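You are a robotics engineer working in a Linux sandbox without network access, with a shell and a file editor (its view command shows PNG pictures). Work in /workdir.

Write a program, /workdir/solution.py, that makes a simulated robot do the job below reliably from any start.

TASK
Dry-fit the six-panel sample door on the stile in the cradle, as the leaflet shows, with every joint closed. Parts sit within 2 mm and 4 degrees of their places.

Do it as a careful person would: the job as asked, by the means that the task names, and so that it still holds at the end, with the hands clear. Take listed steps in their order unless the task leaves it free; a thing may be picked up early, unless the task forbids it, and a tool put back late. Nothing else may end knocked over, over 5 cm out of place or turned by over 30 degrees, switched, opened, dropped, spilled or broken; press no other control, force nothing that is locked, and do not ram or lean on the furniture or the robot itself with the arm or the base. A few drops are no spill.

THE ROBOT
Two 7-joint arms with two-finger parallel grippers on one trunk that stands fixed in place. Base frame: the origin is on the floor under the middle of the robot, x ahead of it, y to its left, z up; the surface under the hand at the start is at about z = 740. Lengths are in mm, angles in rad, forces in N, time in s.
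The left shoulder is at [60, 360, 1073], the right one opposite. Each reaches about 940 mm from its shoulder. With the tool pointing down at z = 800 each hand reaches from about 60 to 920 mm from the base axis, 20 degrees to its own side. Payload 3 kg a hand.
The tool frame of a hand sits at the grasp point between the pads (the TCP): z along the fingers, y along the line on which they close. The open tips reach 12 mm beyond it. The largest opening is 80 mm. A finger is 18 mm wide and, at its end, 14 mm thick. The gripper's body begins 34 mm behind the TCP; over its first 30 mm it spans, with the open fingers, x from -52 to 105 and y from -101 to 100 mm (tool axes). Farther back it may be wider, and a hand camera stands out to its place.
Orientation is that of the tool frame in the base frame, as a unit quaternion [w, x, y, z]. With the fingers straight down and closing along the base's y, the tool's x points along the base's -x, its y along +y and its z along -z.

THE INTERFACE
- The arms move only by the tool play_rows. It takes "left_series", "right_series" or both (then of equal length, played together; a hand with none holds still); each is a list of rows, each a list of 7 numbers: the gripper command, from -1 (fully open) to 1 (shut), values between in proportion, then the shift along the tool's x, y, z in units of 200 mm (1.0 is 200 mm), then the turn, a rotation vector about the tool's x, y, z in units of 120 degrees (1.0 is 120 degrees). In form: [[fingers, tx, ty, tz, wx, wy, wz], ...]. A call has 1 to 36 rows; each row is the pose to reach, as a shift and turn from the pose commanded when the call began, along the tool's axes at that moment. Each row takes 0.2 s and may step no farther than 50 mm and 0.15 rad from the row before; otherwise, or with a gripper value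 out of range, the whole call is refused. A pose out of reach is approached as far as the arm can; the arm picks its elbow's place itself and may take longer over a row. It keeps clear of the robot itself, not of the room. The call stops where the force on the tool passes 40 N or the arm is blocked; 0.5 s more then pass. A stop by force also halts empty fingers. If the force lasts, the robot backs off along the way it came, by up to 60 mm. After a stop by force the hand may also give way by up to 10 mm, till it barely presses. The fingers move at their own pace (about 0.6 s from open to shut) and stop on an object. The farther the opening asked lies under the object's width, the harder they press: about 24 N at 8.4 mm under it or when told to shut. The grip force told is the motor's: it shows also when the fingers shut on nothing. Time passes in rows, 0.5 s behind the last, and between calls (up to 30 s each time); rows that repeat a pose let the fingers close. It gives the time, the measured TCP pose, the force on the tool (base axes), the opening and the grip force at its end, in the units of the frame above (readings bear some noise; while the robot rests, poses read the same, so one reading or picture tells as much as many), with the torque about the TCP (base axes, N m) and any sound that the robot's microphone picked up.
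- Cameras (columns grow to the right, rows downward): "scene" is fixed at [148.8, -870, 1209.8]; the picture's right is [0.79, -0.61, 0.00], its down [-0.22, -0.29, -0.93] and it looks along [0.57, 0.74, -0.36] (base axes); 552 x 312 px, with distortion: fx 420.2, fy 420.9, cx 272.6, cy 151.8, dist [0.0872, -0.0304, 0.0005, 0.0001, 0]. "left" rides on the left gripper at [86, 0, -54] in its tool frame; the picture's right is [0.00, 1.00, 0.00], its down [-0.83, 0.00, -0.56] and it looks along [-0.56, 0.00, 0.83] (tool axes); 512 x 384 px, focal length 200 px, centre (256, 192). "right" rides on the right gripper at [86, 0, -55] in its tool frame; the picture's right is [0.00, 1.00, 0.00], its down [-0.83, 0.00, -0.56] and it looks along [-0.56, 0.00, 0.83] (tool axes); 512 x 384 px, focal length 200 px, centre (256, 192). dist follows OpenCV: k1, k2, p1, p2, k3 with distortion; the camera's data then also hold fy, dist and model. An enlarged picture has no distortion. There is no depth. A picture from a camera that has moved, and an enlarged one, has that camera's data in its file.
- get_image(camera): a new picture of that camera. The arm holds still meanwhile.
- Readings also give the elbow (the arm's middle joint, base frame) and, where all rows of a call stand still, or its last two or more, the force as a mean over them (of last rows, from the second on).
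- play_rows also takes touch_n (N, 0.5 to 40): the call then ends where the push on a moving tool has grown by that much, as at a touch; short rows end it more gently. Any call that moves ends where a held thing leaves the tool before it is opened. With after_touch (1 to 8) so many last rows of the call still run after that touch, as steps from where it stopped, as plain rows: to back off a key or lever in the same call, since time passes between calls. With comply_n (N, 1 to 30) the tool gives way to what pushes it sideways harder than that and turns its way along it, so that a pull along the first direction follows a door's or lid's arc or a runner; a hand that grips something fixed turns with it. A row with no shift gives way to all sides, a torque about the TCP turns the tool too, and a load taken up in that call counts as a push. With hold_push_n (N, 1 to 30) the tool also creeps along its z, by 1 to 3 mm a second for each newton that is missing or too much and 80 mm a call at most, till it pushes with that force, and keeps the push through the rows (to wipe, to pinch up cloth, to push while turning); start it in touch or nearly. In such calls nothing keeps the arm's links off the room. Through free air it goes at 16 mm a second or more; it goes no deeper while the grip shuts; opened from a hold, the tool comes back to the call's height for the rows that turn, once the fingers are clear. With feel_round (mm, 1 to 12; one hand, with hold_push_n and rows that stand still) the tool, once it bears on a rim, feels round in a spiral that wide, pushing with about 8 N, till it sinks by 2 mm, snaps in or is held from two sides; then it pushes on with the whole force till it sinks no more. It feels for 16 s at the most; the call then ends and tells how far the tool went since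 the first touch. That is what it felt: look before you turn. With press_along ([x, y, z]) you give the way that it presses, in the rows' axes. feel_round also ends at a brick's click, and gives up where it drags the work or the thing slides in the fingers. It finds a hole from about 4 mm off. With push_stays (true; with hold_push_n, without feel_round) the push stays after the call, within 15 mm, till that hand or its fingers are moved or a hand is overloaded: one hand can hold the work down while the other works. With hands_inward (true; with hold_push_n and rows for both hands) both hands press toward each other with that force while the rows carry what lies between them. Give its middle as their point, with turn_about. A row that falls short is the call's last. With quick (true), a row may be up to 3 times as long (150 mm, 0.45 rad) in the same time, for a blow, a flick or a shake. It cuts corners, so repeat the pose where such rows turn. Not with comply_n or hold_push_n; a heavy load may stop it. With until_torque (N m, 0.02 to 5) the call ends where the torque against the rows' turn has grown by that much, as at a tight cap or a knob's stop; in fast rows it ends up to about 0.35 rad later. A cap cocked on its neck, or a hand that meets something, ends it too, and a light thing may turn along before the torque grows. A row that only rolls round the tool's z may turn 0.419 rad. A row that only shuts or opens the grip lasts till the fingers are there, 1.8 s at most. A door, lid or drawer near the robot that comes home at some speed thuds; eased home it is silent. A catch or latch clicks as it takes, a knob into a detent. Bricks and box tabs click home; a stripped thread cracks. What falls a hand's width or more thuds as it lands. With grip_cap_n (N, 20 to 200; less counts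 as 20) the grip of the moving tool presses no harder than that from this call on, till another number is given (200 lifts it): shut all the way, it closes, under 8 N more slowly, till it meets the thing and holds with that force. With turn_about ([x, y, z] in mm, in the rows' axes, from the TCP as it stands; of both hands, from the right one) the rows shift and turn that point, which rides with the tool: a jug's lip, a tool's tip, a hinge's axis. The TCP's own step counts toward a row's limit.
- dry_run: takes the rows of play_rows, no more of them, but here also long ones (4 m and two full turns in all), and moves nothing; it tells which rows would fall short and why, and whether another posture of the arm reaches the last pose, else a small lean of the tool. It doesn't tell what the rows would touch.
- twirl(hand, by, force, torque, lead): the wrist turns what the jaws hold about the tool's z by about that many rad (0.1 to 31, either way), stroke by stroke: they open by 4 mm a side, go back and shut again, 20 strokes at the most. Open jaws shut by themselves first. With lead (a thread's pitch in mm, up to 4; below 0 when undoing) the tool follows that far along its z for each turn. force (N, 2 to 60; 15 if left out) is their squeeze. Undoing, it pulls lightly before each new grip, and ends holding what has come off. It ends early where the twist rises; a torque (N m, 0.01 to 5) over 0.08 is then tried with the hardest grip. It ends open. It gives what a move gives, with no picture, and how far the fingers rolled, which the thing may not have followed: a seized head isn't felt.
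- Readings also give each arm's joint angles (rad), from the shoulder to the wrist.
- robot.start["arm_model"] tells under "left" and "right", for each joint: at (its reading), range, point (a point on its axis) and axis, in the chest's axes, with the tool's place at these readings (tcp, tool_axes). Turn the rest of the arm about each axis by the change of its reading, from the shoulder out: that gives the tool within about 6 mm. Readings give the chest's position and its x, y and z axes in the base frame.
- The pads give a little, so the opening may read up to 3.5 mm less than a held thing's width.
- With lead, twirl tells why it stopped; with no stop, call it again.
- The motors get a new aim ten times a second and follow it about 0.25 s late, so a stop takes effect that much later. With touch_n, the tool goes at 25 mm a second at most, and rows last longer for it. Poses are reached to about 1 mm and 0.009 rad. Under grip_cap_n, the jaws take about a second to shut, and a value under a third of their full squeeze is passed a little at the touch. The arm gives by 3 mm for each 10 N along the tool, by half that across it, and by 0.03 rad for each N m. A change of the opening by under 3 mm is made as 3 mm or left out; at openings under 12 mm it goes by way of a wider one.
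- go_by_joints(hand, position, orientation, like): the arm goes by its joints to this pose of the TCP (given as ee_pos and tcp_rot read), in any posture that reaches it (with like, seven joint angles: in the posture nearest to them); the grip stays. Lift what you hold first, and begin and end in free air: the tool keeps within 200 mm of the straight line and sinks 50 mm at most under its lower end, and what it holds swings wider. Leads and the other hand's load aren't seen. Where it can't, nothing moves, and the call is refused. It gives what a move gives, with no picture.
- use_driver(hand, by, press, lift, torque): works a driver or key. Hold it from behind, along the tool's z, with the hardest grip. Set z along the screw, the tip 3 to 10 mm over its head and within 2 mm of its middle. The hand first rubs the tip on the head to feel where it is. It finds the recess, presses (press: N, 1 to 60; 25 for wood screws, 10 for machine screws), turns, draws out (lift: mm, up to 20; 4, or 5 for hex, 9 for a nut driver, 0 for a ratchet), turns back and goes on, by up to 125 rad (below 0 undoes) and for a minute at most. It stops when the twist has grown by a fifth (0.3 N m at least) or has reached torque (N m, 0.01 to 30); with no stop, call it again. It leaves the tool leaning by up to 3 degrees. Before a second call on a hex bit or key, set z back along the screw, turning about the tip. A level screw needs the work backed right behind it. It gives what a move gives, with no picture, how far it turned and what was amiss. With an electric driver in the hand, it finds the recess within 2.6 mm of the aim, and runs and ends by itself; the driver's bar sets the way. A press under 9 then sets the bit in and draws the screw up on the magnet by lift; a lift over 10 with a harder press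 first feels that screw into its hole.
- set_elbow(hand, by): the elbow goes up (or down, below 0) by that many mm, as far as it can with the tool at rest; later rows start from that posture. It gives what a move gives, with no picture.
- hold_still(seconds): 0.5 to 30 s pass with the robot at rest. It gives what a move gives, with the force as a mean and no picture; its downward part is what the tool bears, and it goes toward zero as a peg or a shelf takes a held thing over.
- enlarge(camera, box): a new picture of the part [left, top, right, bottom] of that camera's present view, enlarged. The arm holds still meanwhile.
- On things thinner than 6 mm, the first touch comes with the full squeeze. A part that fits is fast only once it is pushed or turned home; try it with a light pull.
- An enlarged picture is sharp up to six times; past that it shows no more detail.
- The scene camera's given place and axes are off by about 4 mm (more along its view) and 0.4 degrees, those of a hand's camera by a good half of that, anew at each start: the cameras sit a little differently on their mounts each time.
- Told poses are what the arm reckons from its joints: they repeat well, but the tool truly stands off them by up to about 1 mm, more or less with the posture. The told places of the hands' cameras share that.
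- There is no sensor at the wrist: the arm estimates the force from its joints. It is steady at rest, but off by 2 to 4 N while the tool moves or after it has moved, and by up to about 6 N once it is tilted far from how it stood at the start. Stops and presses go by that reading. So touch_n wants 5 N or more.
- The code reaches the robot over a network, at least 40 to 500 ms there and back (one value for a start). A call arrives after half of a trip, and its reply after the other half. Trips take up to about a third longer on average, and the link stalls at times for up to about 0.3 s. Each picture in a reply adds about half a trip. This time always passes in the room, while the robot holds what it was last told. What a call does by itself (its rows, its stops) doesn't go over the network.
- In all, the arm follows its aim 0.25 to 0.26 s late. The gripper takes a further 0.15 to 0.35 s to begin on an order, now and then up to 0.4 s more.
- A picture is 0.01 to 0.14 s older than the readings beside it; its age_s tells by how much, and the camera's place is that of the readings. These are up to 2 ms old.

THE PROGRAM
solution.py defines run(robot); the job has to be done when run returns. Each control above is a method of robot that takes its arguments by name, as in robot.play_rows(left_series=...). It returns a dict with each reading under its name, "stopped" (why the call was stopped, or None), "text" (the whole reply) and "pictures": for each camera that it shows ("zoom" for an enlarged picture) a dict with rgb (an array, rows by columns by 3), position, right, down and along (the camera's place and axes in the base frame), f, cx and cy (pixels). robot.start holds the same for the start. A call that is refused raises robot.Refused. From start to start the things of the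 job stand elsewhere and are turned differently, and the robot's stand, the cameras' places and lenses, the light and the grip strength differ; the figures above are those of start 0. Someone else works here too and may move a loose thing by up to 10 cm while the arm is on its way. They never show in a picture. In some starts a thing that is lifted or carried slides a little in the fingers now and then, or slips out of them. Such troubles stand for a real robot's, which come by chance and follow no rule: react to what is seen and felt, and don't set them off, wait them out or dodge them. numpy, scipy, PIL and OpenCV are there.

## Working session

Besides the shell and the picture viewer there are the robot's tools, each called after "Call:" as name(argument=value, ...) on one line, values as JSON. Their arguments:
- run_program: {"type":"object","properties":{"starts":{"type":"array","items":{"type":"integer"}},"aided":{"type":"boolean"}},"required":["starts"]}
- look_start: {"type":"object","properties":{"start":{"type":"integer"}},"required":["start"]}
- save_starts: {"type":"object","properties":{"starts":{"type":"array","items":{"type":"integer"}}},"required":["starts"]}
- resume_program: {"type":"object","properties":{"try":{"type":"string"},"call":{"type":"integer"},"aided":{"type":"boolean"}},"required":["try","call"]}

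Start 0 reads:
time_s: 0.0
left_ee_pos: [409.3, 33.4, 1093.6]
left_tcp_rot: [0.0, 0.001, 1.0, 0.0]
left_ft_force: [0.0, 0.0, 0.0]
left_ft_torque: [0.0, 0.0, 0.0]
left_finger_gap: 80.1
left_grasp_force: 0.0
left_joint angles: [0.618, -0.227, 0.127, 2.262, 0.031, 1.105, 0.726]
left_elbow: [61.0, 346.0, 1398.9]
right_ee_pos: [522.3, -360.4, 1014.9]
right_tcp_rot: [0.0, 0.0, 1.0, 0.0]
right_ft_force: [0.0, 0.0, 0.0]
right_ft_torque: [0.0, 0.0, 0.0]
right_finger_gap: 80.1
right_grasp_force: 0.1
right_joint angles: [-0.002, -0.183, 0.0, 2.433, 0.0, 0.892, 0.0]
right_elbow: [84.0, -359.9, 1399.0]
chest position: [-0.0, 0.0, 1073.0]
chest axes: [[1.0, 0.0, 0.0], [0.0, 1.0, 0.0], [0.0, 0.0, 1.0]]
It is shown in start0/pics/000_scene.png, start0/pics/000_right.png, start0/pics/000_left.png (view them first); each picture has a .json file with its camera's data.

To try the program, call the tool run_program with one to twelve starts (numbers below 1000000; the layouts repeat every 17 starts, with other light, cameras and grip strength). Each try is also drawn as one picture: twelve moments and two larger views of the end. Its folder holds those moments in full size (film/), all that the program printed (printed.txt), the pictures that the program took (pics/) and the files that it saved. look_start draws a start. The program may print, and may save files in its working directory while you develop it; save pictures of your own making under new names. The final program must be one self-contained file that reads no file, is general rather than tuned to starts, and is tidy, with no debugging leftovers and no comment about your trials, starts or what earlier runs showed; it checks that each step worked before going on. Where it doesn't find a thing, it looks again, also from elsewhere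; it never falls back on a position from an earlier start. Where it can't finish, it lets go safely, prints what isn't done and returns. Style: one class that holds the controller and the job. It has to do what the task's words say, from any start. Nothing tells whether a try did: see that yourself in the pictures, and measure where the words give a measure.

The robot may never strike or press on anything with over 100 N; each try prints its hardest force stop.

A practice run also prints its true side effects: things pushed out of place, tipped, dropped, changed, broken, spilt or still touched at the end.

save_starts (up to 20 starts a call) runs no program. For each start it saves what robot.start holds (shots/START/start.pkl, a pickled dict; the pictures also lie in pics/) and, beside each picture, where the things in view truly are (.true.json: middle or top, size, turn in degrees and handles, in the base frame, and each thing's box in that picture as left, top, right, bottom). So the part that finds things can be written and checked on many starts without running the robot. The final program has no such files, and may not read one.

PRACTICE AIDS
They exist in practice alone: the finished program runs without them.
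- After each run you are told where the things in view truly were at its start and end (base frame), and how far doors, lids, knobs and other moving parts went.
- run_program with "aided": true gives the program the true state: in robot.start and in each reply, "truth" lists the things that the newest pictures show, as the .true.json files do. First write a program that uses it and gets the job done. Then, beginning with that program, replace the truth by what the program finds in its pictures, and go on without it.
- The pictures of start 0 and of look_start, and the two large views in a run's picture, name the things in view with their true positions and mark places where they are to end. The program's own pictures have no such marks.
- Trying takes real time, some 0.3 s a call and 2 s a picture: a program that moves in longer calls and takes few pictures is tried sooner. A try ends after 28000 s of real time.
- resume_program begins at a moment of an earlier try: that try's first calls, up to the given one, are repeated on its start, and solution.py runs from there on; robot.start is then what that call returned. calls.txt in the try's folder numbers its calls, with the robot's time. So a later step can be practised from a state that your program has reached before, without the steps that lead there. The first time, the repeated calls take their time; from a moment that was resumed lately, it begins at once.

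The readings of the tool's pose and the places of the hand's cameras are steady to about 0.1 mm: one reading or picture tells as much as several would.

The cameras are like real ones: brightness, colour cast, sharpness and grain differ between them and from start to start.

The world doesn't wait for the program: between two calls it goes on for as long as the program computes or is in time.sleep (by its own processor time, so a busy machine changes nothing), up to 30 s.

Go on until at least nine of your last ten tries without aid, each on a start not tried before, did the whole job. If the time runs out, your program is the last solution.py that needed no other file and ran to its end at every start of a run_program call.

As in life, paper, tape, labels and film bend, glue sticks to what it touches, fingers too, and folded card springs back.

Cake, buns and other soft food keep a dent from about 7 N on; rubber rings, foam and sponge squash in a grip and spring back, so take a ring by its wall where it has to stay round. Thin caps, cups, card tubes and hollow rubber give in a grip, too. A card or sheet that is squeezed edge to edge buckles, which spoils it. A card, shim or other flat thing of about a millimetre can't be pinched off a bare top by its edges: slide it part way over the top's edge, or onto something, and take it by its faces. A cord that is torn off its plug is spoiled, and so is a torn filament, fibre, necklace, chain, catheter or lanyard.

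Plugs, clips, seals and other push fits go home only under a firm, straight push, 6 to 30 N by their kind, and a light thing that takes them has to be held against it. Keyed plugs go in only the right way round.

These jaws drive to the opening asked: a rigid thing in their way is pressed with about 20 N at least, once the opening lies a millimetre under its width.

```bash
cd /workdir; ls -laR . | head -50; cat start0/pics/*.json; nproc; free -g
```

```text
.:
total 16
drwxr-xr-x  4 agent agent 4096 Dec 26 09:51 .
drwxr-xr-x 22 root  root  4096 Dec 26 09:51 ..
drwxr-xr-x  2 agent agent 4096 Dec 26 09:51 pics
drwxr-xr-x  3 agent agent 4096 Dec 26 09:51 start0

./pics:
total 8
drwxr-xr-x 2 agent agent 4096 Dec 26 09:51 .
drwxr-xr-x 4 agent agent 4096 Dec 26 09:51 ..

./start0:
total 12
drwxr-xr-x 3 agent agent 4096 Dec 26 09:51 .
drwxr-xr-x 4 agent agent 4096 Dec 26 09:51 ..
drwxr-xr-x 2 agent agent 4096 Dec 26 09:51 pics

./start0/pics:
total 900
drwxr-xr-x 2 agent agent   4096 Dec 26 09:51 .
drwxr-xr-x 3 agent agent   4096 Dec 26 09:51 ..
-rw-r--r-- 1 agent agent    192 Jan  1  1970 000_left.json
-rw-r--r-- 1 agent agent 315570 Jan  1  1970 000_left.png
-rw-r--r-- 1 agent agent    192 Jan  1  1970 000_right.json
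-rw-r--r-- 1 agent agent 309648 Jan  1  1970 000_right.png
-rw-r--r-- 1 agent agent    275 Jan  1  1970 000_scene.json
-rw-r--r-- 1 agent agent 270261 Jan  1  1970 000_scene.png
{"position": [323.5, 33.9, 1148.1], "right": [0.0025, 1.0, 0.0022], "down": [0.8261, -0.0033, 0.5634], "along": [0.5634, 0.0005, -0.8262], "f": 200.1, "cx": 256.0, "cy": 192.0, "age_s": 0.032}{"position": [436.1, -359.6, 1069.4], "right": [0.0019, 1.0, 0.0022], "down": [0.8264, -0.0029, 0.563], "along": [0.563, 0.0008, -0.8264], "f": 200.1, "cx": 256.0, "cy": 192.0, "age_s": 0.053}{"position": [148.8, -870.0, 1209.8], "right": [0.7914, -0.6114, 0.0], "down": [-0.2222, -0.2877, -0.9316], "along": [0.5695, 0.7372, -0.3635], "f": 420.2, "cx": 272.6, "cy": 151.8, "fy": 420.9, "dist": [0.0872, -0.0304, 0.0005, 0.0001, 0], "model": "radial", "age_s": 0.066}2
               total        used        free      shared  buff/cache   available
Mem:               3           0           3           0           0           3
Swap:              0           0           0
```

View /workdir/start0/pics/000_scene.png

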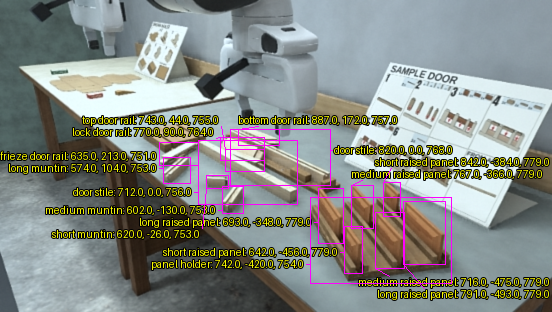

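View /workdir/start0/pics/000_right.png

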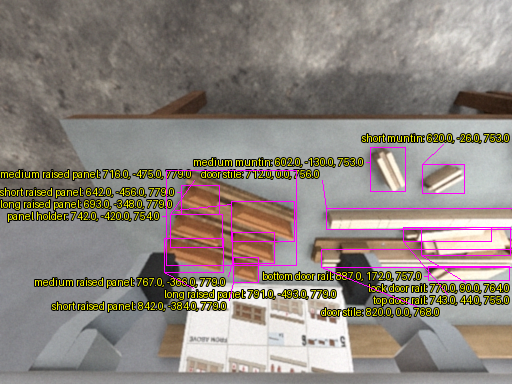

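View /workdir/start0/pics/000_left.png

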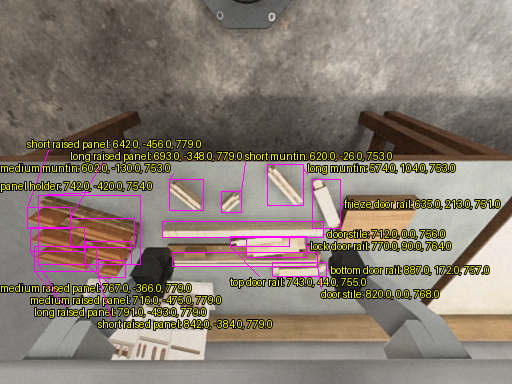

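Call:
save_starts(starts=[0,1,2,3,4,5,6,7,8,9,10,11,12,13,14,15,16])

```text
shots/0: start.pkl, pics/000_scene.true.json, pics/000_right.true.json, pics/000_left.true.json
shots/1: start.pkl, pics/000_scene.true.json, pics/000_right.true.json, pics/000_left.true.json
shots/2: start.pkl, pics/000_scene.true.json, pics/000_right.true.json, pics/000_left.true.json
shots/3: start.pkl, pics/000_scene.true.json, pics/000_right.true.json, pics/000_left.true.json
shots/4: start.pkl, pics/000_scene.true.json, pics/000_right.true.json, pics/000_left.true.json
shots/5: start.pkl, pics/000_scene.true.json, pics/000_right.true.json, pics/000_left.true.json
shots/6: start.pkl, pics/000_scene.true.json, pics/000_right.true.json, pics/000_left.true.json
shots/7: start.pkl, pics/000_scene.true.json, pics/000_right.true.json, pics/000_left.true.json
shots/8: start.pkl, pics/000_scene.true.json, pics/000_right.true.json, pics/000_left.true.json
shots/9: start.pkl, pics/000_scene.true.json, pics/000_right.true.json, pics/000_left.true.json
shots/10: start.pkl, pics/000_scene.true.json, pics/000_right.true.json, pics/000_left.true.json
shots/11: start.pkl, pics/000_scene.true.json, pics/000_right.true.json, pics/000_left.true.json
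shots/12: start.pkl, pics/000_scene.true.json, pics/000_right.true.json, pics/000_left.true.json
shots/13: start.pkl, pics/000_scene.true.json, pics/000_right.true.json, pics/000_left.true.json
shots/14: start.pkl, pics/000_scene.true.json, pics/000_right.true.json, pics/000_left.true.json
shots/15: start.pkl, pics/000_scene.true.json, pics/000_right.true.json, pics/000_left.true.json
shots/16: start.pkl, pics/000_scene.true.json, pics/000_right.true.json, pics/000_left.true.json
```

Call:
look_start(start=1)

```text
time_s: 0.0
left_ee_pos: [665.9, 143.0, 1057.7]
left_tcp_rot: [0.0, 0.0, 1.0, 0.0]
left_ft_force: [0.0, 0.0, 0.0]
left_ft_torque: [0.0, 0.0, 0.0]
left_finger_gap: 79.9
left_grasp_force: 0.2
left_joint angles: [0.234, 0.302, 0.124, 1.702, -0.04, 1.141, 0.37]
left_elbow: [225.1, 310.0, 1349.9]
right_ee_pos: [449.8, -254.8, 1096.7]
right_tcp_rot: [0.0, 0.0, 1.0, 0.0]
right_ft_force: [0.0, 0.0, 0.0]
right_ft_torque: [0.0, 0.0, 0.0]
right_finger_gap: 79.9
right_grasp_force: 0.1
right_joint angles: [0.133, -0.464, 0.119, 2.471, 0.058, 1.133, 0.215]
right_elbow: [-9.0, -358.9, 1391.9]
chest position: [-0.1, -0.1, 1072.9]
chest axes: [[1.0, 0.0, 0.0], [0.0, 1.0, 0.0], [0.0, 0.0, 1.0]]
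pictures: runs/002_start1/pics/000_scene.png, runs/002_start1/pics/000_right.png, runs/002_start1/pics/000_left.png
```

```bash
cd /workdir; cat shots/0/pics/000_left.true.json; echo; python3 -c "
import pickle
d=pickle.load(open('shots/0/start.pkl','rb'))
for k,v in d.items():
    if k=='pictures':
        for c,p in v.items(): print(c,{a:(b if a!='rgb' else b.shape) for a,b in p.items()})
    else: print(k,v)
"; python3 -V; pip list 2>/dev/null
```

```text
{"time_s": 0.0, "things": [{"name": "door stile", "centre": [712.0, 0.0, 756.0], "size": [422.0, 22.0, 32.0], "yaw": -89.0, "tilt": 180, "foot_top_z": [740.0, 772.0], "box": [162, 221, 323, 237]}, {"name": "bottom door rail", "centre": [887.0, 172.0, 757.0], "size": [56.0, 22.0, 166.0], "yaw": -177.0, "tilt": 90, "foot_top_z": [740.0, 774.0], "box": [272, 262, 326, 276]}, {"name": "lock door rail", "centre": [770.0, 90.0, 764.0], "size": [44.0, 22.0, 166.0], "yaw": -171.0, "tilt": 90, "foot_top_z": [740.0, 788.0], "box": [246, 236, 306, 257]}, {"name": "frieze door rail", "centre": [635.0, 213.0, 751.0], "size": [30.0, 22.0, 166.0], "yaw": -63.0, "tilt": 90, "foot_top_z": [740.0, 762.0], "box": [312, 179, 340, 228]}, {"name": "top door rail", "centre": [743.0, 44.0, 755.0], "size": [30.0, 22.0, 166.0], "yaw": 116.0, "tilt": 90, "foot_top_z": [740.0, 770.0], "box": [230, 236, 289, 246]}, {"name": "medium raised panel", "centre": [767.0, -366.0, 779.0], "size": [90.0, 14.0, 61.0], "yaw": -115.0, "tilt": 0, "foot_top_z": [748.0, 809.0], "box": [85, 241, 131, 264]}, {"name": "medium raised panel", "centre": [716.0, -475.0, 779.0], "size": [90.0, 14.0, 61.0], "yaw": -115.0, "tilt": 0, "foot_top_z": [748.0, 809.0], "box": [30, 227, 84, 251]}, {"name": "medium muntin", "centre": [602.0, -130.0, 753.0], "size": [89.0, 22.0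, 26.0], "yaw": -141.0, "tilt": 0, "foot_top_z": [740.0, 766.0], "box": [169, 179, 203, 210]}, {"name": "long raised panel", "centre": [693.0, -348.0, 779.0], "size": [122.0, 14.0, 61.0], "yaw": -115.0, "tilt": 0, "foot_top_z": [748.0, 809.0], "box": [70, 218, 134, 247]}, {"name": "long raised panel", "centre": [791.0, -493.0, 779.0], "size": [122.0, 14.0, 61.0], "yaw": -115.0, "tilt": 0, "foot_top_z": [748.0, 809.0], "box": [34, 246, 96, 271]}, {"name": "long muntin", "centre": [574.0, 104.0, 753.0], "size": [121.0, 22.0, 26.0], "yaw": -141.0, "tilt": 0, "foot_top_z": [740.0, 766.0], "box": [267, 164, 303, 205]}, {"name": "short raised panel", "centre": [642.0, -456.0, 779.0], "size": [56.0, 14.0, 61.0], "yaw": -115.0, "tilt": 0, "foot_top_z": [748.0, 809.0], "box": [27, 207, 70, 228]}, {"name": "short raised panel", "centre": [842.0, -384.0, 779.0], "size": [56.0, 14.0, 61.0], "yaw": -115.0, "tilt": 0, "foot_top_z": [748.0, 809.0], "box": [98, 260, 125, 277]}, {"name": "short muntin", "centre": [620.0, -26.0, 753.0], "size": [55.0, 22.0, 26.0], "yaw": 136.0, "tilt": 0, "foot_top_z": [740.0, 766.0], "box": [221, 191, 241, 212]}, {"name": "door stile", "centre": [820.0, 0.0, 768.0], "size": [422.0, 22.0, 32.0], "yaw": -90.0, "tilt": 0, "foot_top_z": [752.0, 784.0], "box": [172, 252, 317, 266]}, {"name": "panel holder", "centre": [742.0, -420.0, 754.0], "size": [220.0, 190.0, 28.0], "yaw": -115.0, "tilt": 0, "foot_top_z": [740.0, 768.0], "box": [38, 195, 140, 264]}]}
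stopped None
text time_s: 0.0
left_ee_pos: [409.3, 33.4, 1093.6]
left_tcp_rot: [0.0, 0.001, 1.0, 0.0]
left_ft_force: [0.0, 0.0, 0.0]
left_ft_torque: [0.0, 0.0, 0.0]
left_finger_gap: 80.1
left_grasp_force: 0.0
left_joint angles: [0.618, -0.227, 0.127, 2.262, 0.031, 1.105, 0.726]
left_elbow: [61.0, 346.0, 1398.9]
right_ee_pos: [522.3, -360.4, 1014.9]
right_tcp_rot: [0.0, 0.0, 1.0, 0.0]
right_ft_force: [0.0, 0.0, 0.0]
right_ft_torque: [0.0, 0.0, 0.0]
right_finger_gap: 80.1
right_grasp_force: 0.1
right_joint angles: [-0.002, -0.183, 0.0, 2.433, 0.0, 0.892, 0.0]
right_elbow: [84.0, -359.9, 1399.0]
chest position: [-0.0, 0.0, 1073.0]
chest axes: [[1.0, 0.0, 0.0], [0.0, 1.0, 0.0], [0.0, 0.0, 1.0]]
time_s 0.0
left_ee_pos [409.3, 33.4, 1093.6]
left_tcp_rot [0.0, 0.001, 1.0, 0.0]
left_ft_force [0.0, 0.0, 0.0]
left_ft_torque [0.0, 0.0, 0.0]
left_finger_gap 80.1
left_grasp_force 0.0
left_joint angles [0.618, -0.227, 0.127, 2.262, 0.031, 1.105, 0.726]
left_elbow [61.0, 346.0, 1398.9]
right_ee_pos [522.3, -360.4, 1014.9]
right_tcp_rot [0.0, 0.0, 1.0, 0.0]
right_ft_force [0.0, 0.0, 0.0]
right_ft_torque [0.0, 0.0, 0.0]
right_finger_gap 80.1
right_grasp_force 0.1
right_joint angles [-0.002, -0.183, 0.0, 2.433, 0.0, 0.892, 0.0]
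right_elbow [84.0, -359.9, 1399.0]
chest position [-0.0, 0.0, 1073.0]
chest axes [[1.0, 0.0, 0.0], [0.0, 1.0, 0.0], [0.0, 0.0, 1.0]]
scene {'position': array([ 148.8, -870. , 1209.8]), 'right': array([ 0.7914, -0.6114,  0.    ]), 'down': array([-0.2222, -0.2877, -0.9316]), 'along': array([ 0.5695,  0.7372, -0.3635]), 'f': 420.2, 'cx': 272.6, 'cy': 151.8, 'fy': 420.9, 'dist': array([ 0.0872, -0.0304,  0.0005,  0.0001,  0.    ]), 'model': 'radial', 'age_s': 0.066, 'rgb': (312, 552, 3)}
right {'position': array([ 436.1, -359.6, 1069.4]), 'right': array([0.0019, 1.    , 0.0022]), 'down': array([ 0.8264, -0.0029,  0.563 ]), 'along': array([ 5.630e-01,  8.000e-04, -8.264e-01]), 'f': 200.1, 'cx': 256.0, 'cy': 192.0, 'age_s': 0.053, 'rgb': (384, 512, 3)}
left {'position': array([ 323.5,   33.9, 1148.1]), 'right': array([0.0025, 1.    , 0.0022]), 'down': array([ 0.8261, -0.0033,  0.5634]), 'along': array([ 5.634e-01,  5.000e-04, -8.262e-01]), 'f': 200.1, 'cx': 256.0, 'cy': 192.0, 'age_s': 0.032, 'rgb': (384, 512, 3)}
arm_model {'left': {'at': [0.61697, -0.22689, 0.12776, 2.26195, 0.03142, 1.10444, 0.72641], 'range': [[-2.86234, 2.86234], [-1.72788, 1.72788], [-2.86234, 2.86234], [0.10472, 3.03687], [-2.86234, 2.86234], [-0.57596, 3.12414], [-3.64774, 2.07694]], 'point': [[60.0, 360.0, 0.0], [60.0, 360.0, 0.0], [2.0, 401.1, 307.9], [61.0, 346.4, 326.3], [343.2, 91.8, 227.5], [343.2, 91.8, 227.5], [409.0, 33.3, 120.6]], 'axis': [[0.0, 0.0, -1.0], [0.5786, 0.8156, 0.0], [0.1835, -0.1302, -0.9744], [0.6751, 0.7372, 0.0287], [-0.6675, 0.5939, 0.4491], [0.6649, 0.7469, 0.0006], [-0.0008, 0.0, 1.0]], 'slides': [False, False, False, False, False, False, False], 'tcp': [409.1, 33.3, 20.6], 'tool_axes': [[-1.0, 0.001, -0.0008], [0.001, 1.0, 0.0], [0.0008, 0.0, -1.0]]}, 'right': {'at': [-0.0014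, -0.18239, 0.00052, 2.43212, 0.00017, 0.89169, -0.0007], 'range': [[-2.86234, 2.86234], [-1.72788, 1.72788], [-2.86234, 2.86234], [0.10472, 3.03687], [-2.86234, 2.86234], [-0.57596, 3.12414], [-3.64774, 2.07694]], 'point': [[60.0, -360.0, 0.0], [60.0, -360.0, 0.0], [2.7, -359.9, 310.8], [83.8, -360.0, 325.7], [434.4, -360.4, 148.8], [434.4, -360.4, 148.8], [522.5, -360.4, 41.8]], 'axis': [[0.0, 0.0, 1.0], [0.0014, 1.0, 0.0], [-0.1815, 0.0003, 0.9834], [0.001, 1.0, -0.0001], [0.7783, -0.0008, -0.6279], [0.0011, 1.0, 0.0], [0.0003, 0.0, -1.0]], 'slides': [False, False, False, False, False, False, False], 'tcp': [522.5, -360.4, -58.2], 'tool_axes': [[-1.0, 0.0003, -0.0003], [0.0003, 1.0, 0.0], [0.0003, 0.0, -1.0]]}}
Python 3.13.15
```

View /workdir/runs/002_start1/pics/000_scene.png

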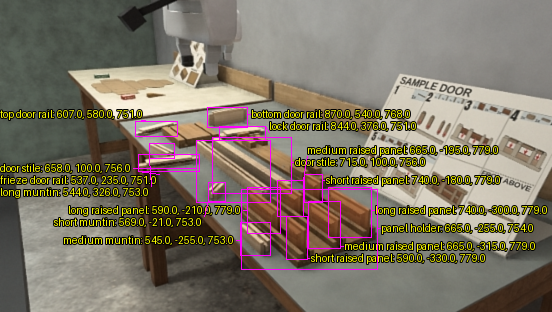

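View /workdir/runs/002_start1/pics/000_left.png

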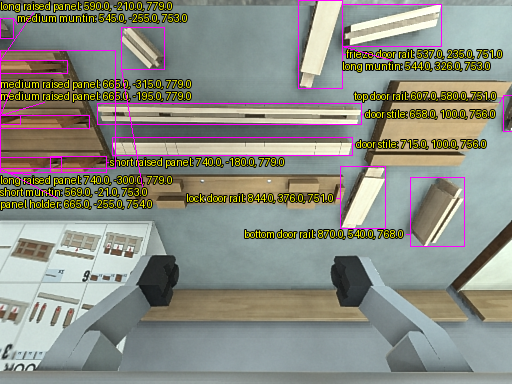

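```bash
cd /workdir; cat > lst.py <<'E'
import json,sys,glob
for s in range(17):
    seen={}
    for c in ['scene','left','right']:
        for t in json.load(open(f'shots/{s}/pics/000_{c}.true.json'))['things']:
            seen[(t['name'],tuple(t['centre']))]=t
    print('start',s,len(seen))
    for k in sorted(seen):
        t=seen[k]
        if 'raised' in t['name']: continue
        print('   ',t['name'].ljust(18),t['centre'],t['size'],t['yaw'],t['tilt'],t['foot_top_z'],{a:b for a,b in t.items() if a not in('name','centre','size','yaw','tilt','foot_top_z','box')})
E
python3 lst.py
cat > solution.py <<'E'
import numpy as np
from PIL import Image
def run(robot):
    r=robot.enlarge(camera="scene",box=[350,55,552,245])
    print(r['text'])
    r=robot.enlarge(camera="scene",box=[370,60,470,160])
    r=robot.enlarge(camera="scene",box=[450,70,552,170])
E
```

```text
start 0 16
    bottom door rail   [887.0, 172.0, 757.0] [56.0, 22.0, 166.0] -177.0 90 [740.0, 774.0] {}
    door stile         [712.0, 0.0, 756.0] [422.0, 22.0, 32.0] -89.0 180 [740.0, 772.0] {}
    door stile         [820.0, 0.0, 768.0] [422.0, 22.0, 32.0] -90.0 0 [752.0, 784.0] {}
    frieze door rail   [635.0, 213.0, 751.0] [30.0, 22.0, 166.0] -63.0 90 [740.0, 762.0] {}
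    lock door rail     [770.0, 90.0, 764.0] [44.0, 22.0, 166.0] -171.0 90 [740.0, 788.0] {}
    long muntin        [574.0, 104.0, 753.0] [121.0, 22.0, 26.0] -141.0 0 [740.0, 766.0] {}
    medium muntin      [602.0, -130.0, 753.0] [89.0, 22.0, 26.0] -141.0 0 [740.0, 766.0] {}
    panel holder       [742.0, -420.0, 754.0] [220.0, 190.0, 28.0] -115.0 0 [740.0, 768.0] {}
    short muntin       [620.0, -26.0, 753.0] [55.0, 22.0, 26.0] 136.0 0 [740.0, 766.0] {}
    top door rail      [743.0, 44.0, 755.0] [30.0, 22.0, 166.0] 116.0 90 [740.0, 770.0] {}
start 1 16
    bottom door rail   [870.0, 540.0, 768.0] [56.0, 22.0, 166.0] 5.0 90 [740.0, 796.0] {}
    door stile         [658.0, 100.0, 756.0] [422.0, 22.0, 32.0] -91.0 0 [740.0, 772.0] {}
    door stile         [715.0, 100.0, 756.0] [422.0, 22.0, 32.0] -90.0 180 [740.0, 772.0] {}
    frieze door rail   [537.0, 235.0, 751.0] [30.0, 22.0, 166.0] -100.0 90 [740.0, 762.0] {}
    lock door rail     [844.0, 376.0, 751.0] [44.0, 22.0, 166.0] -95.0 90 [740.0, 762.0] {}
    long muntin        [544.0, 326.0, 753.0] [121.0, 22.0, 26.0] -79.0 0 [740.0, 766.0] {}
    medium muntin      [545.0, -255.0, 753.0] [89.0, 22.0, 26.0] -89.0 0 [740.0, 766.0] {}
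    panel holder       [665.0, -255.0, 754.0] [220.0, 190.0, 28.0] -90.0 0 [740.0, 768.0] {}
    short muntin       [569.0, -21.0, 753.0] [55.0, 22.0, 26.0] -138.0 0 [740.0, 766.0] {}
    top door rail      [607.0, 580.0, 751.0] [30.0, 22.0, 166.0] 107.0 90 [740.0, 762.0] {}
start 2 16
    bottom door rail   [638.0, 467.0, 779.0] [56.0, 22.0, 166.0] 71.0 90 [768.0, 790.0] {}
    door stile         [709.0, 124.0, 756.0] [422.0, 22.0, 32.0] -92.0 180 [740.0, 772.0] {}
    door stile         [820.0, 100.0, 768.0] [422.0, 22.0, 32.0] -90.0 0 [752.0, 784.0] {}
    frieze door rail   [912.0, 433.0, 751.0] [30.0, 22.0, 166.0] -9.0 90 [740.0, 762.0] {}
    lock door rail     [715.0, 648.0, 751.0] [44.0, 22.0, 166.0] 72.0 90 [740.0, 762.0] {}
    long muntin        [613.0, 293.0, 753.0] [121.0, 22.0, 26.0] -5.0 0 [740.0, 766.0] {}
    medium muntin      [626.0, 78.0, 753.0] [89.0, 22.0, 26.0] -177.0 0 [740.0, 766.0] {}
    rail holder        [696.0, 441.0, 754.0] [170.0, 140.0, 28.0] -90.0 0 [740.0, 768.0] {}
    short muntin       [585.0, 208.0, 753.0] [55.0, 22.0, 26.0] 100.0 0 [740.0, 766.0] {}
    top door rail      [882.0, 339.0, 757.0] [30.0, 22.0, 166.0] 71.0 90 [740.0, 774.0] {}
start 3 16
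    bottom door rail   [563.0, 500.0, 751.0] [56.0, 22.0, 166.0] -174.0 90 [740.0, 762.0] {}
    door stile         [759.0, 83.0, 756.0] [422.0, 22.0, 32.0] -86.0 180 [740.0, 772.0] {}
    door stile         [820.0, 100.0, 768.0] [422.0, 22.0, 32.0] -90.0 0 [752.0, 784.0] {}
    frieze door rail   [658.0, 315.0, 751.0] [30.0, 22.0, 166.0] -62.0 90 [740.0, 762.0] {}
    lock door rail     [785.0, 295.0, 787.0] [44.0, 22.0, 166.0] -131.0 76 [752.0, 822.0] {}
    long muntin        [628.0, 233.0, 753.0] [121.0, 22.0, 26.0] 27.0 0 [740.0, 766.0] {}
    medium muntin      [611.0, 125.0, 753.0] [89.0, 22.0, 26.0] 51.0 0 [740.0, 766.0] {}
    rail holder        [680.0, 445.0, 754.0] [170.0, 140.0, 28.0] -90.0 0 [740.0, 768.0] {}
    short muntin       [658.0, -62.0, 753.0] [55.0, 22.0, 26.0] 86.0 0 [740.0, 766.0] {}
    top door rail      [837.0, 549.0, 751.0] [30.0, 22.0, 166.0] 8.0 90 [740.0, 762.0] {}
start 4 16
    bottom door rail   [716.0, 626.0, 751.0] [56.0, 22.0, 166.0] 87.0 90 [740.0, 762.0] {}
    door stile         [755.0, 150.0, 756.0] [422.0, 22.0, 32.0] -93.0 180 [740.0, 772.0] {}
    door stile         [820.0, 150.0, 768.0] [422.0, 22.0, 32.0] -90.0 0 [752.0, 784.0] {}
    frieze door rail   [781.0, 668.0, 751.0] [30.0, 22.0, 166.0] -105.0 90 [740.0, 762.0] {}
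    lock door rail     [903.0, 434.0, 751.0] [44.0, 22.0, 166.0] -111.0 90 [740.0, 762.0] {}
    long muntin        [656.0, 81.0, 753.0] [121.0, 22.0, 26.0] 129.0 0 [740.0, 766.0] {}
    medium muntin      [632.0, 219.0, 753.0] [89.0, 22.0, 26.0] -106.0 0 [740.0, 766.0] {}
    rail holder        [680.0, 495.0, 754.0] [170.0, 140.0, 28.0] -90.0 0 [740.0, 768.0] {}
    short muntin       [585.0, -25.0, 753.0] [55.0, 22.0, 26.0] -111.0 0 [740.0, 766.0] {}
    top door rail      [587.0, 340.0, 751.0] [30.0, 22.0, 166.0] -83.0 90 [740.0, 762.0] {}
start 5 16
    bottom door rail   [645.0, 72.0, 751.0] [56.0, 22.0, 166.0] 10.0 90 [740.0, 762.0] {}
    door stile         [715.0, 100.0, 756.0] [422.0, 22.0, 32.0] -90.0 180 [740.0, 772.0] {}
    door stile         [883.0, 127.0, 756.0] [422.0, 22.0, 32.0] -86.0 0 [740.0, 772.0] {}
    frieze door rail   [636.0, 413.0, 779.0] [30.0, 22.0, 166.0] 36.0 90 [768.0, 790.0] {}
    lock door rail     [782.0, 354.0, 758.0] [44.0, 22.0, 166.0] -30.0 90 [740.0, 776.0] {}
    long muntin        [564.0, 83.0, 753.0] [121.0, 22.0, 26.0] -88.0 0 [740.0, 766.0] {}
    medium muntin      [648.0, 294.0, 753.0] [89.0, 22.0, 26.0] -76.0 0 [740.0, 766.0] {}
    panel holder       [679.0, -313.0, 754.0] [220.0, 190.0, 28.0] -59.0 0 [740.0, 768.0] {}
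    short muntin       [660.0, -94.0, 753.0] [55.0, 22.0, 26.0] 127.0 0 [740.0, 766.0] {}
    top door rail      [866.0, 500.0, 751.0] [30.0, 22.0, 166.0] 63.0 90 [740.0, 762.0] {}
start 6 16
    bottom door rail   [672.0, 555.0, 751.0] [56.0, 22.0, 166.0] 177.0 90 [740.0, 762.0] {}
    door stile         [765.0, 0.0, 756.0] [422.0, 22.0, 32.0] -90.0 180 [740.0, 772.0] {}
    door stile         [870.0, 0.0, 768.0] [422.0, 22.0, 32.0] -90.0 0 [752.0, 784.0] {}
    frieze door rail   [591.0, 401.0, 751.0] [30.0, 22.0, 166.0] 125.0 90 [740.0, 762.0] {}
    lock door rail     [918.0, 352.0, 751.0] [44.0, 22.0, 166.0] -67.0 90 [740.0, 762.0] {}
    long muntin        [671.0, -169.0, 753.0] [121.0, 22.0, 26.0] -163.0 0 [740.0, 766.0] {}
    medium muntin      [713.0, 108.0, 753.0] [89.0, 22.0, 26.0] 100.0 0 [740.0, 766.0] {}
    panel holder       [715.0, -355.0, 754.0] [220.0, 190.0, 28.0] -90.0 0 [740.0, 768.0] {}
    short muntin       [883.0, 241.0, 753.0] [55.0, 22.0, 26.0] -178.0 0 [740.0, 766.0] {}
    top door rail      [651.0, 50.0, 751.0] [30.0, 22.0, 166.0] -96.0 90 [740.0, 762.0] {}
start 7 16
    bottom door rail   [552.0, 209.0, 751.0] [56.0, 22.0, 166.0] 58.0 90 [740.0, 762.0] {}
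    door stile         [715.0, 100.0, 756.0] [422.0, 22.0, 32.0] -90.0 180 [740.0, 772.0] {}
    door stile         [820.0, 100.0, 768.0] [422.0, 22.0, 32.0] -90.0 0 [752.0, 784.0] {}
    frieze door rail   [570.0, 521.0, 751.0] [30.0, 22.0, 166.0] 132.0 90 [740.0, 762.0] {}
    lock door rail     [666.0, 237.0, 751.0] [44.0, 22.0, 166.0] -8.0 90 [740.0, 762.0] {}
    long muntin        [878.0, 72.0, 753.0] [121.0, 22.0, 26.0] -84.0 0 [740.0, 766.0] {}
    medium muntin      [593.0, 87.0, 753.0] [89.0, 22.0, 26.0] -133.0 0 [740.0, 766.0] {}
    panel holder       [665.0, -255.0, 754.0] [220.0, 190.0, 28.0] -90.0 0 [740.0, 768.0] {}
    short muntin       [664.0, 67.0, 753.0] [55.0, 22.0, 26.0] -92.0 0 [740.0, 766.0] {}
    top door rail      [697.0, 580.0, 751.0] [30.0, 22.0, 166.0] -116.0 90 [740.0, 762.0] {}
start 8 16
    bottom door rail   [808.0, 463.0, 751.0] [56.0, 22.0, 166.0] 21.0 90 [740.0, 762.0] {}
    door stile         [715.0, 150.0, 756.0] [422.0, 22.0, 32.0] -90.0 180 [740.0, 772.0] {}
    door stile         [820.0, 150.0, 768.0] [422.0, 22.0, 32.0] -90.0 0 [752.0, 784.0] {}
    frieze door rail   [548.0, 294.0, 751.0] [30.0, 22.0, 166.0] 39.0 90 [740.0, 762.0] {}
    lock door rail     [545.0, 379.0, 751.0] [44.0, 22.0, 166.0] -134.0 90 [740.0, 762.0] {}
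    long muntin        [637.0, 239.0, 753.0] [121.0, 22.0, 26.0] 125.0 0 [740.0, 766.0] {}
    medium muntin      [612.0, 91.0, 753.0] [89.0, 22.0, 26.0] 50.0 0 [740.0, 766.0] {}
    panel holder       [665.0, -205.0, 754.0] [220.0, 190.0, 28.0] -90.0 0 [740.0, 768.0] {}
    short muntin       [552.0, -16.0, 753.0] [55.0, 22.0, 26.0] -151.0 0 [740.0, 766.0] {}
    top door rail      [587.0, 602.0, 751.0] [30.0, 22.0, 166.0] -32.0 90 [740.0, 762.0] {}
start 9 16
    bottom door rail   [930.0, 357.0, 751.0] [56.0, 22.0, 166.0] -151.0 90 [740.0, 762.0] {}
    door stile         [751.0, -14.0, 756.0] [422.0, 22.0, 32.0] -91.0 180 [740.0, 772.0] {}
    door stile         [878.0, -55.0, 756.0] [422.0, 22.0, 32.0] -89.0 0 [740.0, 772.0] {}
    frieze door rail   [552.0, 228.0, 751.0] [30.0, 22.0, 166.0] 146.0 90 [740.0, 762.0] {}
    lock door rail     [559.0, 348.0, 751.0] [44.0, 22.0, 166.0] -14.0 90 [740.0, 762.0] {}
    long muntin        [632.0, 40.0, 753.0] [121.0, 22.0, 26.0] 25.0 0 [740.0, 766.0] {}
    medium muntin      [669.0, -169.0, 753.0] [89.0, 22.0, 26.0] -170.0 0 [740.0, 766.0] {}
    panel holder       [753.0, -409.0, 754.0] [220.0, 190.0, 28.0] -81.0 0 [740.0, 768.0] {}
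    short muntin       [615.0, -92.0, 753.0] [55.0, 22.0, 26.0] -53.0 0 [740.0, 766.0] {}
    top door rail      [711.0, 493.0, 751.0] [30.0, 22.0, 166.0] -115.0 90 [740.0, 762.0] {}
start 10 16
    bottom door rail   [561.0, 208.0, 751.0] [56.0, 22.0, 166.0] 149.0 90 [740.0, 762.0] {}
    door stile         [734.0, 118.0, 756.0] [422.0, 22.0, 32.0] -88.0 180 [740.0, 772.0] {}
    door stile         [820.0, 150.0, 768.0] [422.0, 22.0, 32.0] -90.0 0 [752.0, 784.0] {}
    frieze door rail   [860.0, 513.0, 751.0] [30.0, 22.0, 166.0] -145.0 90 [740.0, 762.0] {}
    lock door rail     [642.0, 678.0, 751.0] [44.0, 22.0, 166.0] -24.0 90 [740.0, 762.0] {}
    long muntin        [649.0, 183.0, 753.0] [121.0, 22.0, 26.0] 79.0 0 [740.0, 766.0] {}
    medium muntin      [617.0, 16.0, 753.0] [89.0, 22.0, 26.0] 80.0 0 [740.0, 766.0] {}
    panel holder       [648.0, -237.0, 754.0] [220.0, 190.0, 28.0] -91.0 0 [740.0, 768.0] {}
    short muntin       [905.0, 185.0, 753.0] [55.0, 22.0, 26.0] 157.0 0 [740.0, 766.0] {}
    top door rail      [565.0, 343.0, 751.0] [30.0, 22.0, 166.0] -84.0 90 [740.0, 762.0] {}
start 11 16
    bottom door rail   [916.0, 314.0, 751.0] [56.0, 22.0, 166.0] 3.0 90 [740.0, 762.0] {}
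    door stile         [696.0, 47.0, 756.0] [422.0, 22.0, 32.0] -92.0 180 [740.0, 772.0] {}
    door stile         [820.0, 50.0, 768.0] [422.0, 22.0, 32.0] -90.0 0 [752.0, 784.0] {}
    frieze door rail   [803.0, 386.0, 751.0] [30.0, 22.0, 166.0] -162.0 90 [740.0, 762.0] {}
    lock door rail     [729.0, 291.0, 751.0] [44.0, 22.0, 166.0] -83.0 90 [740.0, 762.0] {}
    long muntin        [562.0, 332.0, 753.0] [121.0, 22.0, 26.0] 91.0 0 [740.0, 766.0] {}
    medium muntin      [584.0, 197.0, 753.0] [89.0, 22.0, 26.0] -24.0 0 [740.0, 766.0] {}
    rail holder        [662.0, 403.0, 754.0] [170.0, 140.0, 28.0] -92.0 0 [740.0, 768.0] {}
    short muntin       [762.0, -44.0, 753.0] [55.0, 22.0, 26.0] -122.0 0 [740.0, 766.0] {}
    top door rail      [686.0, 593.0, 755.0] [30.0, 22.0, 166.0] -5.0 90 [740.0, 770.0] {}
start 12 16
    bottom door rail   [559.0, 218.0, 751.0] [56.0, 22.0, 166.0] 78.0 90 [740.0, 762.0] {}
    door stile         [715.0, 150.0, 756.0] [422.0, 22.0, 32.0] -90.0 180 [740.0, 772.0] {}
    door stile         [820.0, 150.0, 768.0] [422.0, 22.0, 32.0] -90.0 0 [752.0, 784.0] {}
    frieze door rail   [605.0, 327.0, 751.0] [30.0, 22.0, 166.0] 168.0 90 [740.0, 762.0] {}
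    lock door rail     [807.0, 479.0, 751.0] [44.0, 22.0, 166.0] -12.0 90 [740.0, 762.0] {}
    long muntin        [876.0, 63.0, 753.0] [121.0, 22.0, 26.0] 90.0 0 [740.0, 766.0] {}
    medium muntin      [599.0, -11.0, 753.0] [89.0, 22.0, 26.0] 14.0 0 [740.0, 766.0] {}
    panel holder       [665.0, -205.0, 754.0] [220.0, 190.0, 28.0] -90.0 0 [740.0, 768.0] {}
    short muntin       [914.0, 171.0, 753.0] [55.0, 22.0, 26.0] 102.0 0 [740.0, 766.0] {}
    top door rail      [877.0, 355.0, 756.0] [30.0, 22.0, 166.0] 8.0 90 [740.0, 772.0] {}
start 13 16
    bottom door rail   [586.0, 221.0, 751.0] [56.0, 22.0, 166.0] -7.0 90 [740.0, 762.0] {}
    door stile         [682.0, 73.0, 756.0] [422.0, 22.0, 32.0] -90.0 180 [740.0, 772.0] {}
    door stile         [911.0, 136.0, 756.0] [422.0, 22.0, 32.0] 91.0 0 [740.0, 772.0] {}
    frieze door rail   [888.0, 419.0, 758.0] [30.0, 22.0, 166.0] 134.0 97 [738.0, 779.0] {}
    lock door rail     [813.0, 397.0, 753.0] [44.0, 22.0, 166.0] -25.0 88 [739.0, 767.0] {}
    long muntin        [595.0, 119.0, 753.0] [121.0, 22.0, 26.0] -141.0 0 [740.0, 766.0] {}
    medium muntin      [746.0, -29.0, 753.0] [89.0, 22.0, 26.0] -86.0 0 [740.0, 766.0] {}
    panel holder       [705.0, -286.0, 754.0] [220.0, 190.0, 28.0] -89.0 0 [740.0, 768.0] {}
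    short muntin       [583.0, -8.0, 753.0] [55.0, 22.0, 26.0] 11.0 0 [740.0, 766.0] {}
    top door rail      [830.0, 129.0, 768.0] [30.0, 22.0, 166.0] -91.0 84 [748.0, 788.0] {}
start 14 16
    bottom door rail   [614.0, 662.0, 751.0] [56.0, 22.0, 166.0] 97.0 90 [740.0, 762.0] {}
    door stile         [693.0, 230.0, 756.0] [422.0, 22.0, 32.0] -90.0 180 [740.0, 772.0] {}
    door stile         [820.0, 200.0, 768.0] [422.0, 22.0, 32.0] -90.0 0 [752.0, 784.0] {}
    frieze door rail   [559.0, 518.0, 751.0] [30.0, 22.0, 166.0] -6.0 90 [740.0, 762.0] {}
    lock door rail     [780.0, 479.0, 757.0] [44.0, 22.0, 166.0] -3.0 84 [738.0, 777.0] {}
    long muntin        [583.0, 349.0, 753.0] [121.0, 22.0, 26.0] -87.0 0 [740.0, 766.0] {}
    medium muntin      [618.0, 174.0, 753.0] [89.0, 22.0, 26.0] -76.0 0 [740.0, 766.0] {}
    panel holder       [702.0, -182.0, 754.0] [220.0, 190.0, 28.0] -69.0 0 [740.0, 768.0] {}
    short muntin       [548.0, 170.0, 753.0] [55.0, 22.0, 26.0] 133.0 0 [740.0, 766.0] {}
    top door rail      [754.0, 261.0, 751.0] [30.0, 22.0, 166.0] -4.0 90 [740.0, 762.0] {}
start 15 16
    bottom door rail   [622.0, 346.0, 831.0] [56.0, 22.0, 166.0] -88.0 0 [748.0, 914.0] {}
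    door stile         [723.0, 30.0, 756.0] [422.0, 22.0, 32.0] -89.0 180 [740.0, 772.0] {}
    door stile         [756.0, 142.0, 751.0] [422.0, 22.0, 32.0] -90.0 90 [740.0, 762.0] {}
    frieze door rail   [709.0, 556.0, 751.0] [30.0, 22.0, 166.0] 127.0 90 [740.0, 762.0] {}
    lock door rail     [935.0, 438.0, 751.0] [44.0, 22.0, 166.0] 75.0 90 [740.0, 762.0] {}
    long muntin        [635.0, 84.0, 753.0] [121.0, 22.0, 26.0] -57.0 0 [740.0, 766.0] {}
    medium muntin      [548.0, -267.0, 753.0] [89.0, 22.0, 26.0] 90.0 0 [740.0, 766.0] {}
    rail holder        [666.0, 393.0, 754.0] [170.0, 140.0, 28.0] -88.0 0 [740.0, 768.0] {}
    short muntin       [572.0, -129.0, 753.0] [55.0, 22.0, 26.0] -158.0 0 [740.0, 766.0] {}
    top door rail      [758.0, 560.0, 774.0] [30.0, 22.0, 166.0] -53.0 73 [734.0, 814.0] {}
start 16 16
    bottom door rail   [615.0, 207.0, 751.0] [56.0, 22.0, 166.0] -118.0 90 [740.0, 762.0] {}
    door stile         [716.0, 200.0, 756.0] [422.0, 22.0, 32.0] -90.0 180 [740.0, 772.0] {}
    door stile         [896.0, 218.0, 766.0] [422.0, 22.0, 32.0] -134.0 4 [740.0, 791.0] {}
    frieze door rail   [539.0, 411.0, 751.0] [30.0, 22.0, 166.0] 74.0 90 [740.0, 762.0] {}
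    lock door rail     [777.0, 644.0, 751.0] [44.0, 22.0, 166.0] 179.0 90 [740.0, 762.0] {}
    long muntin        [604.0, 346.0, 753.0] [121.0, 22.0, 26.0] 20.0 0 [740.0, 766.0] {}
    medium muntin      [645.0, 31.0, 753.0] [89.0, 22.0, 26.0] 89.0 0 [740.0, 766.0] {}
    panel holder       [665.0, -155.0, 754.0] [220.0, 190.0, 28.0] -90.0 0 [740.0, 768.0] {}
    short muntin       [663.0, 246.0, 753.0] [55.0, 22.0, 26.0] -2.0 0 [740.0, 766.0] {}
    top door rail      [805.0, 465.0, 751.0] [30.0, 22.0, 166.0] -53.0 90 [740.0, 762.0] {}
```

Call:
run_program(starts=[0], aided=true)

```text
start 0: the program ran to its end; ended at 1 s after 3 calls; force stops 0; side effects: none; picture: runs/003_start0/film.png
truly, at the start (base frame, mm): door stile middle [712.0, 0.0, 756.0], turned -89.0 degrees; bottom door rail middle [887.0, 172.0, 757.0], turned -177.0 degrees; lock door rail middle [770.0, 90.0, 764.0], turned -171.0 degrees; frieze door rail middle [635.0, 213.0, 751.0], turned -63.0 degrees; top door rail middle [743.0, 44.0, 755.0], turned 116.0 degrees; medium raised panel middle [767.0, -366.0, 779.0], turned -115.0 degrees; medium raised panel middle [716.0, -475.0, 779.0], turned -115.0 degrees; medium muntin middle [602.0, -130.0, 753.0], turned -141.0 degrees; long raised panel middle [693.0, -348.0, 779.0], turned -115.0 degrees; long raised panel middle [791.0, -493.0, 779.0], turned -115.0 degrees; long muntin middle [574.0, 104.0, 753.0], turned -141.0 degrees; short raised panel middle [642.0, -456.0, 779.0], turned -115.0 degrees; short raised panel middle [842.0, -384.0, 779.0], turned -115.0 degrees; short muntin middle [620.0, -26.0, 753.0], turned 136.0 degrees; door stile middle [820.0, 0.0, 768.0], turned -90.0 degrees;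 panel holder middle [742.0, -420.0, 754.0], turned -115.0 degrees
truly, at the end (base frame, mm): door stile middle [712.0, 0.0, 756.0], turned -89.0 degrees; bottom door rail middle [887.0, 172.0, 757.0], turned -177.0 degrees; lock door rail middle [770.0, 90.0, 764.0], turned -171.0 degrees; frieze door rail middle [635.0, 213.0, 751.0], turned -63.0 degrees; top door rail middle [743.0, 44.0, 755.0], turned 116.0 degrees; medium raised panel middle [767.0, -366.0, 779.0], turned -115.0 degrees; medium raised panel middle [716.0, -475.0, 779.0], turned -115.0 degrees; medium muntin middle [602.0, -130.0, 753.0], turned -141.0 degrees; long raised panel middle [693.0, -348.0, 779.0], turned -115.0 degrees; long raised panel middle [791.0, -493.0, 779.0], turned -115.0 degrees; long muntin middle [574.0, 104.0, 753.0], turned -141.0 degrees; short raised panel middle [642.0, -456.0, 779.0], turned -115.0 degrees; short raised panel middle [842.0, -384.0, 779.0], turned -115.0 degrees; short muntin middle [620.0, -26.0, 753.0], turned 136.0 degrees; door stile middle [820.0, 0.0, 768.0], turned -90.0 degrees; panel holder middle [742.0, -420.0, 754.0], turned -115.0 degrees
1.67 times; it has an f, cx and cy of its own
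```

```bash
cd /workdir; ls -R runs/003_start0 | head -40; cat runs/003_start0/printed.txt | head -50; cat runs/003_start0/calls.txt
```

```text
runs/003_start0:
calls.txt
film
film.png
pics
printed.txt
solution.py

runs/003_start0/film:
00_0s.png
01_0s.png
02_0s.png
03_0s.png
04_0s.png
05_0s.png
06_1s.png
07_1s.png
08_1s.png
09_1s.png
10_1s.png
11_1s.png

runs/003_start0/pics:
000_left.json
000_left.png
000_right.json
000_right.png
000_scene.json
000_scene.png
001_zoom.json
001_zoom.png
002_zoom.json
002_zoom.png
003_zoom.json
003_zoom.png
1.67 times; it has an f, cx and cy of its own
1 0.2 s enlarge
2 0.6 s enlarge
3 1.0 s enlarge
```

View /workdir/runs/003_start0/film.png

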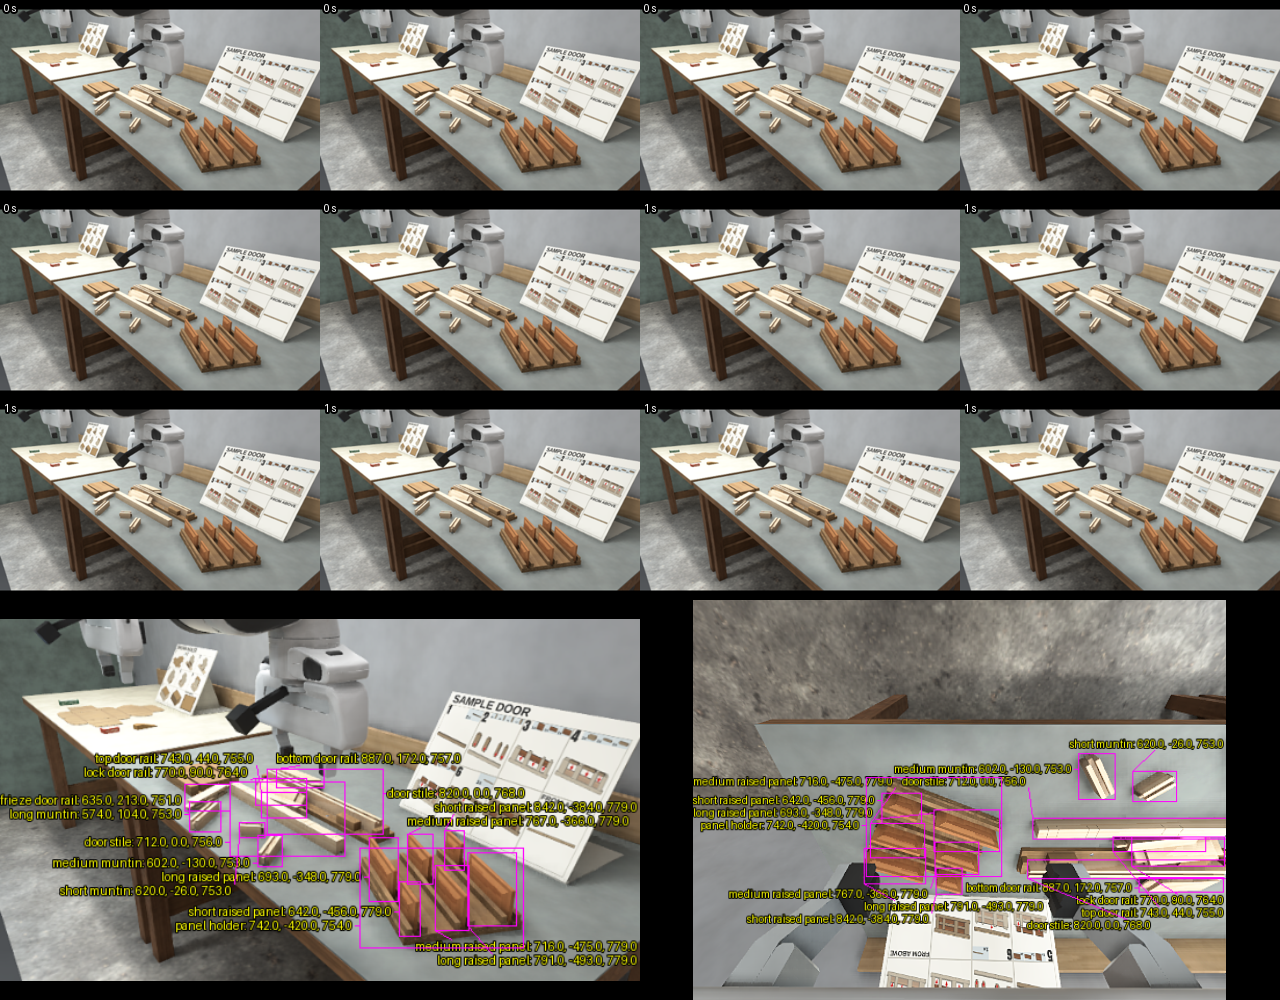

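View /workdir/runs/003_start0/pics/001_zoom.png

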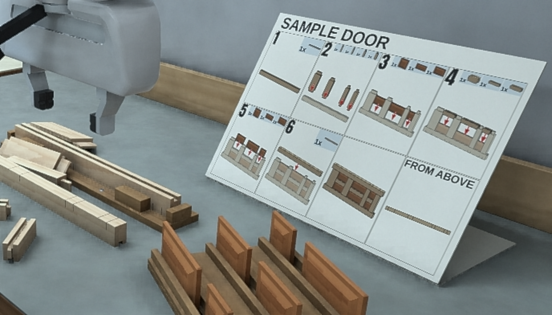

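View /workdir/runs/003_start0/pics/002_zoom.png

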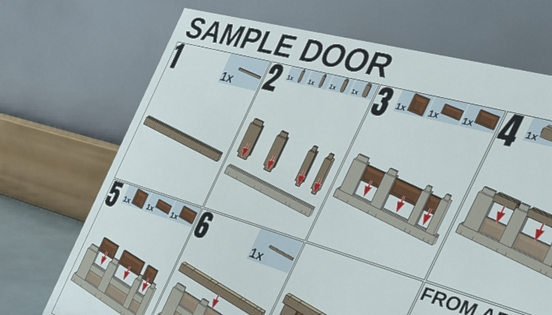

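```bash
cd /workdir; cat runs/003_start0/pics/002_zoom.json; python3 -c "
from PIL import Image
ims=[Image.open(f'shots/{s}/pics/000_scene.png') for s in range(17)]
print(ims[0].size)
for k in range(2):
    M=Image.new('RGB',(552*3,312*3))
    for i,im in enumerate(ims[k*9:k*9+9]): M.paste(im,((i%3)*552,(i//3)*312))
    M.save(f'pics/m{k}.png')
"; ls shots/0/pics; python3 -c "import cv2,scipy,numpy;print(cv2.__version__,scipy.__version__,numpy.__version__)"; python3 -c "import matplotlib"; python3 -c "import mujoco"; which gcc
```

```text
{"position": [148.8, -870.0, 1209.8], "right": [0.7914, -0.6114, 0.0], "down": [-0.2222, -0.2877, -0.9316], "along": [0.5695, 0.7372, -0.3635], "f": 1334.8, "cx": -185.7, "cy": 288.7, "age_s": 0.066}(552, 312)
000_left.json
000_left.png
000_left.true.json
000_right.json
000_right.png
000_right.true.json
000_scene.json
000_scene.png
000_scene.true.json
4.12.0 1.16.1 2.3.5Traceback (most recent call last):
  File "<string>", line 1, in <module>
    import matplotlib
ModuleNotFoundError: No module named 'matplotlib'
which: no gcc in (/usr/local/sbin:/usr/local/bin:/usr/sbin:/usr/bin:/sbin:/bin)
```

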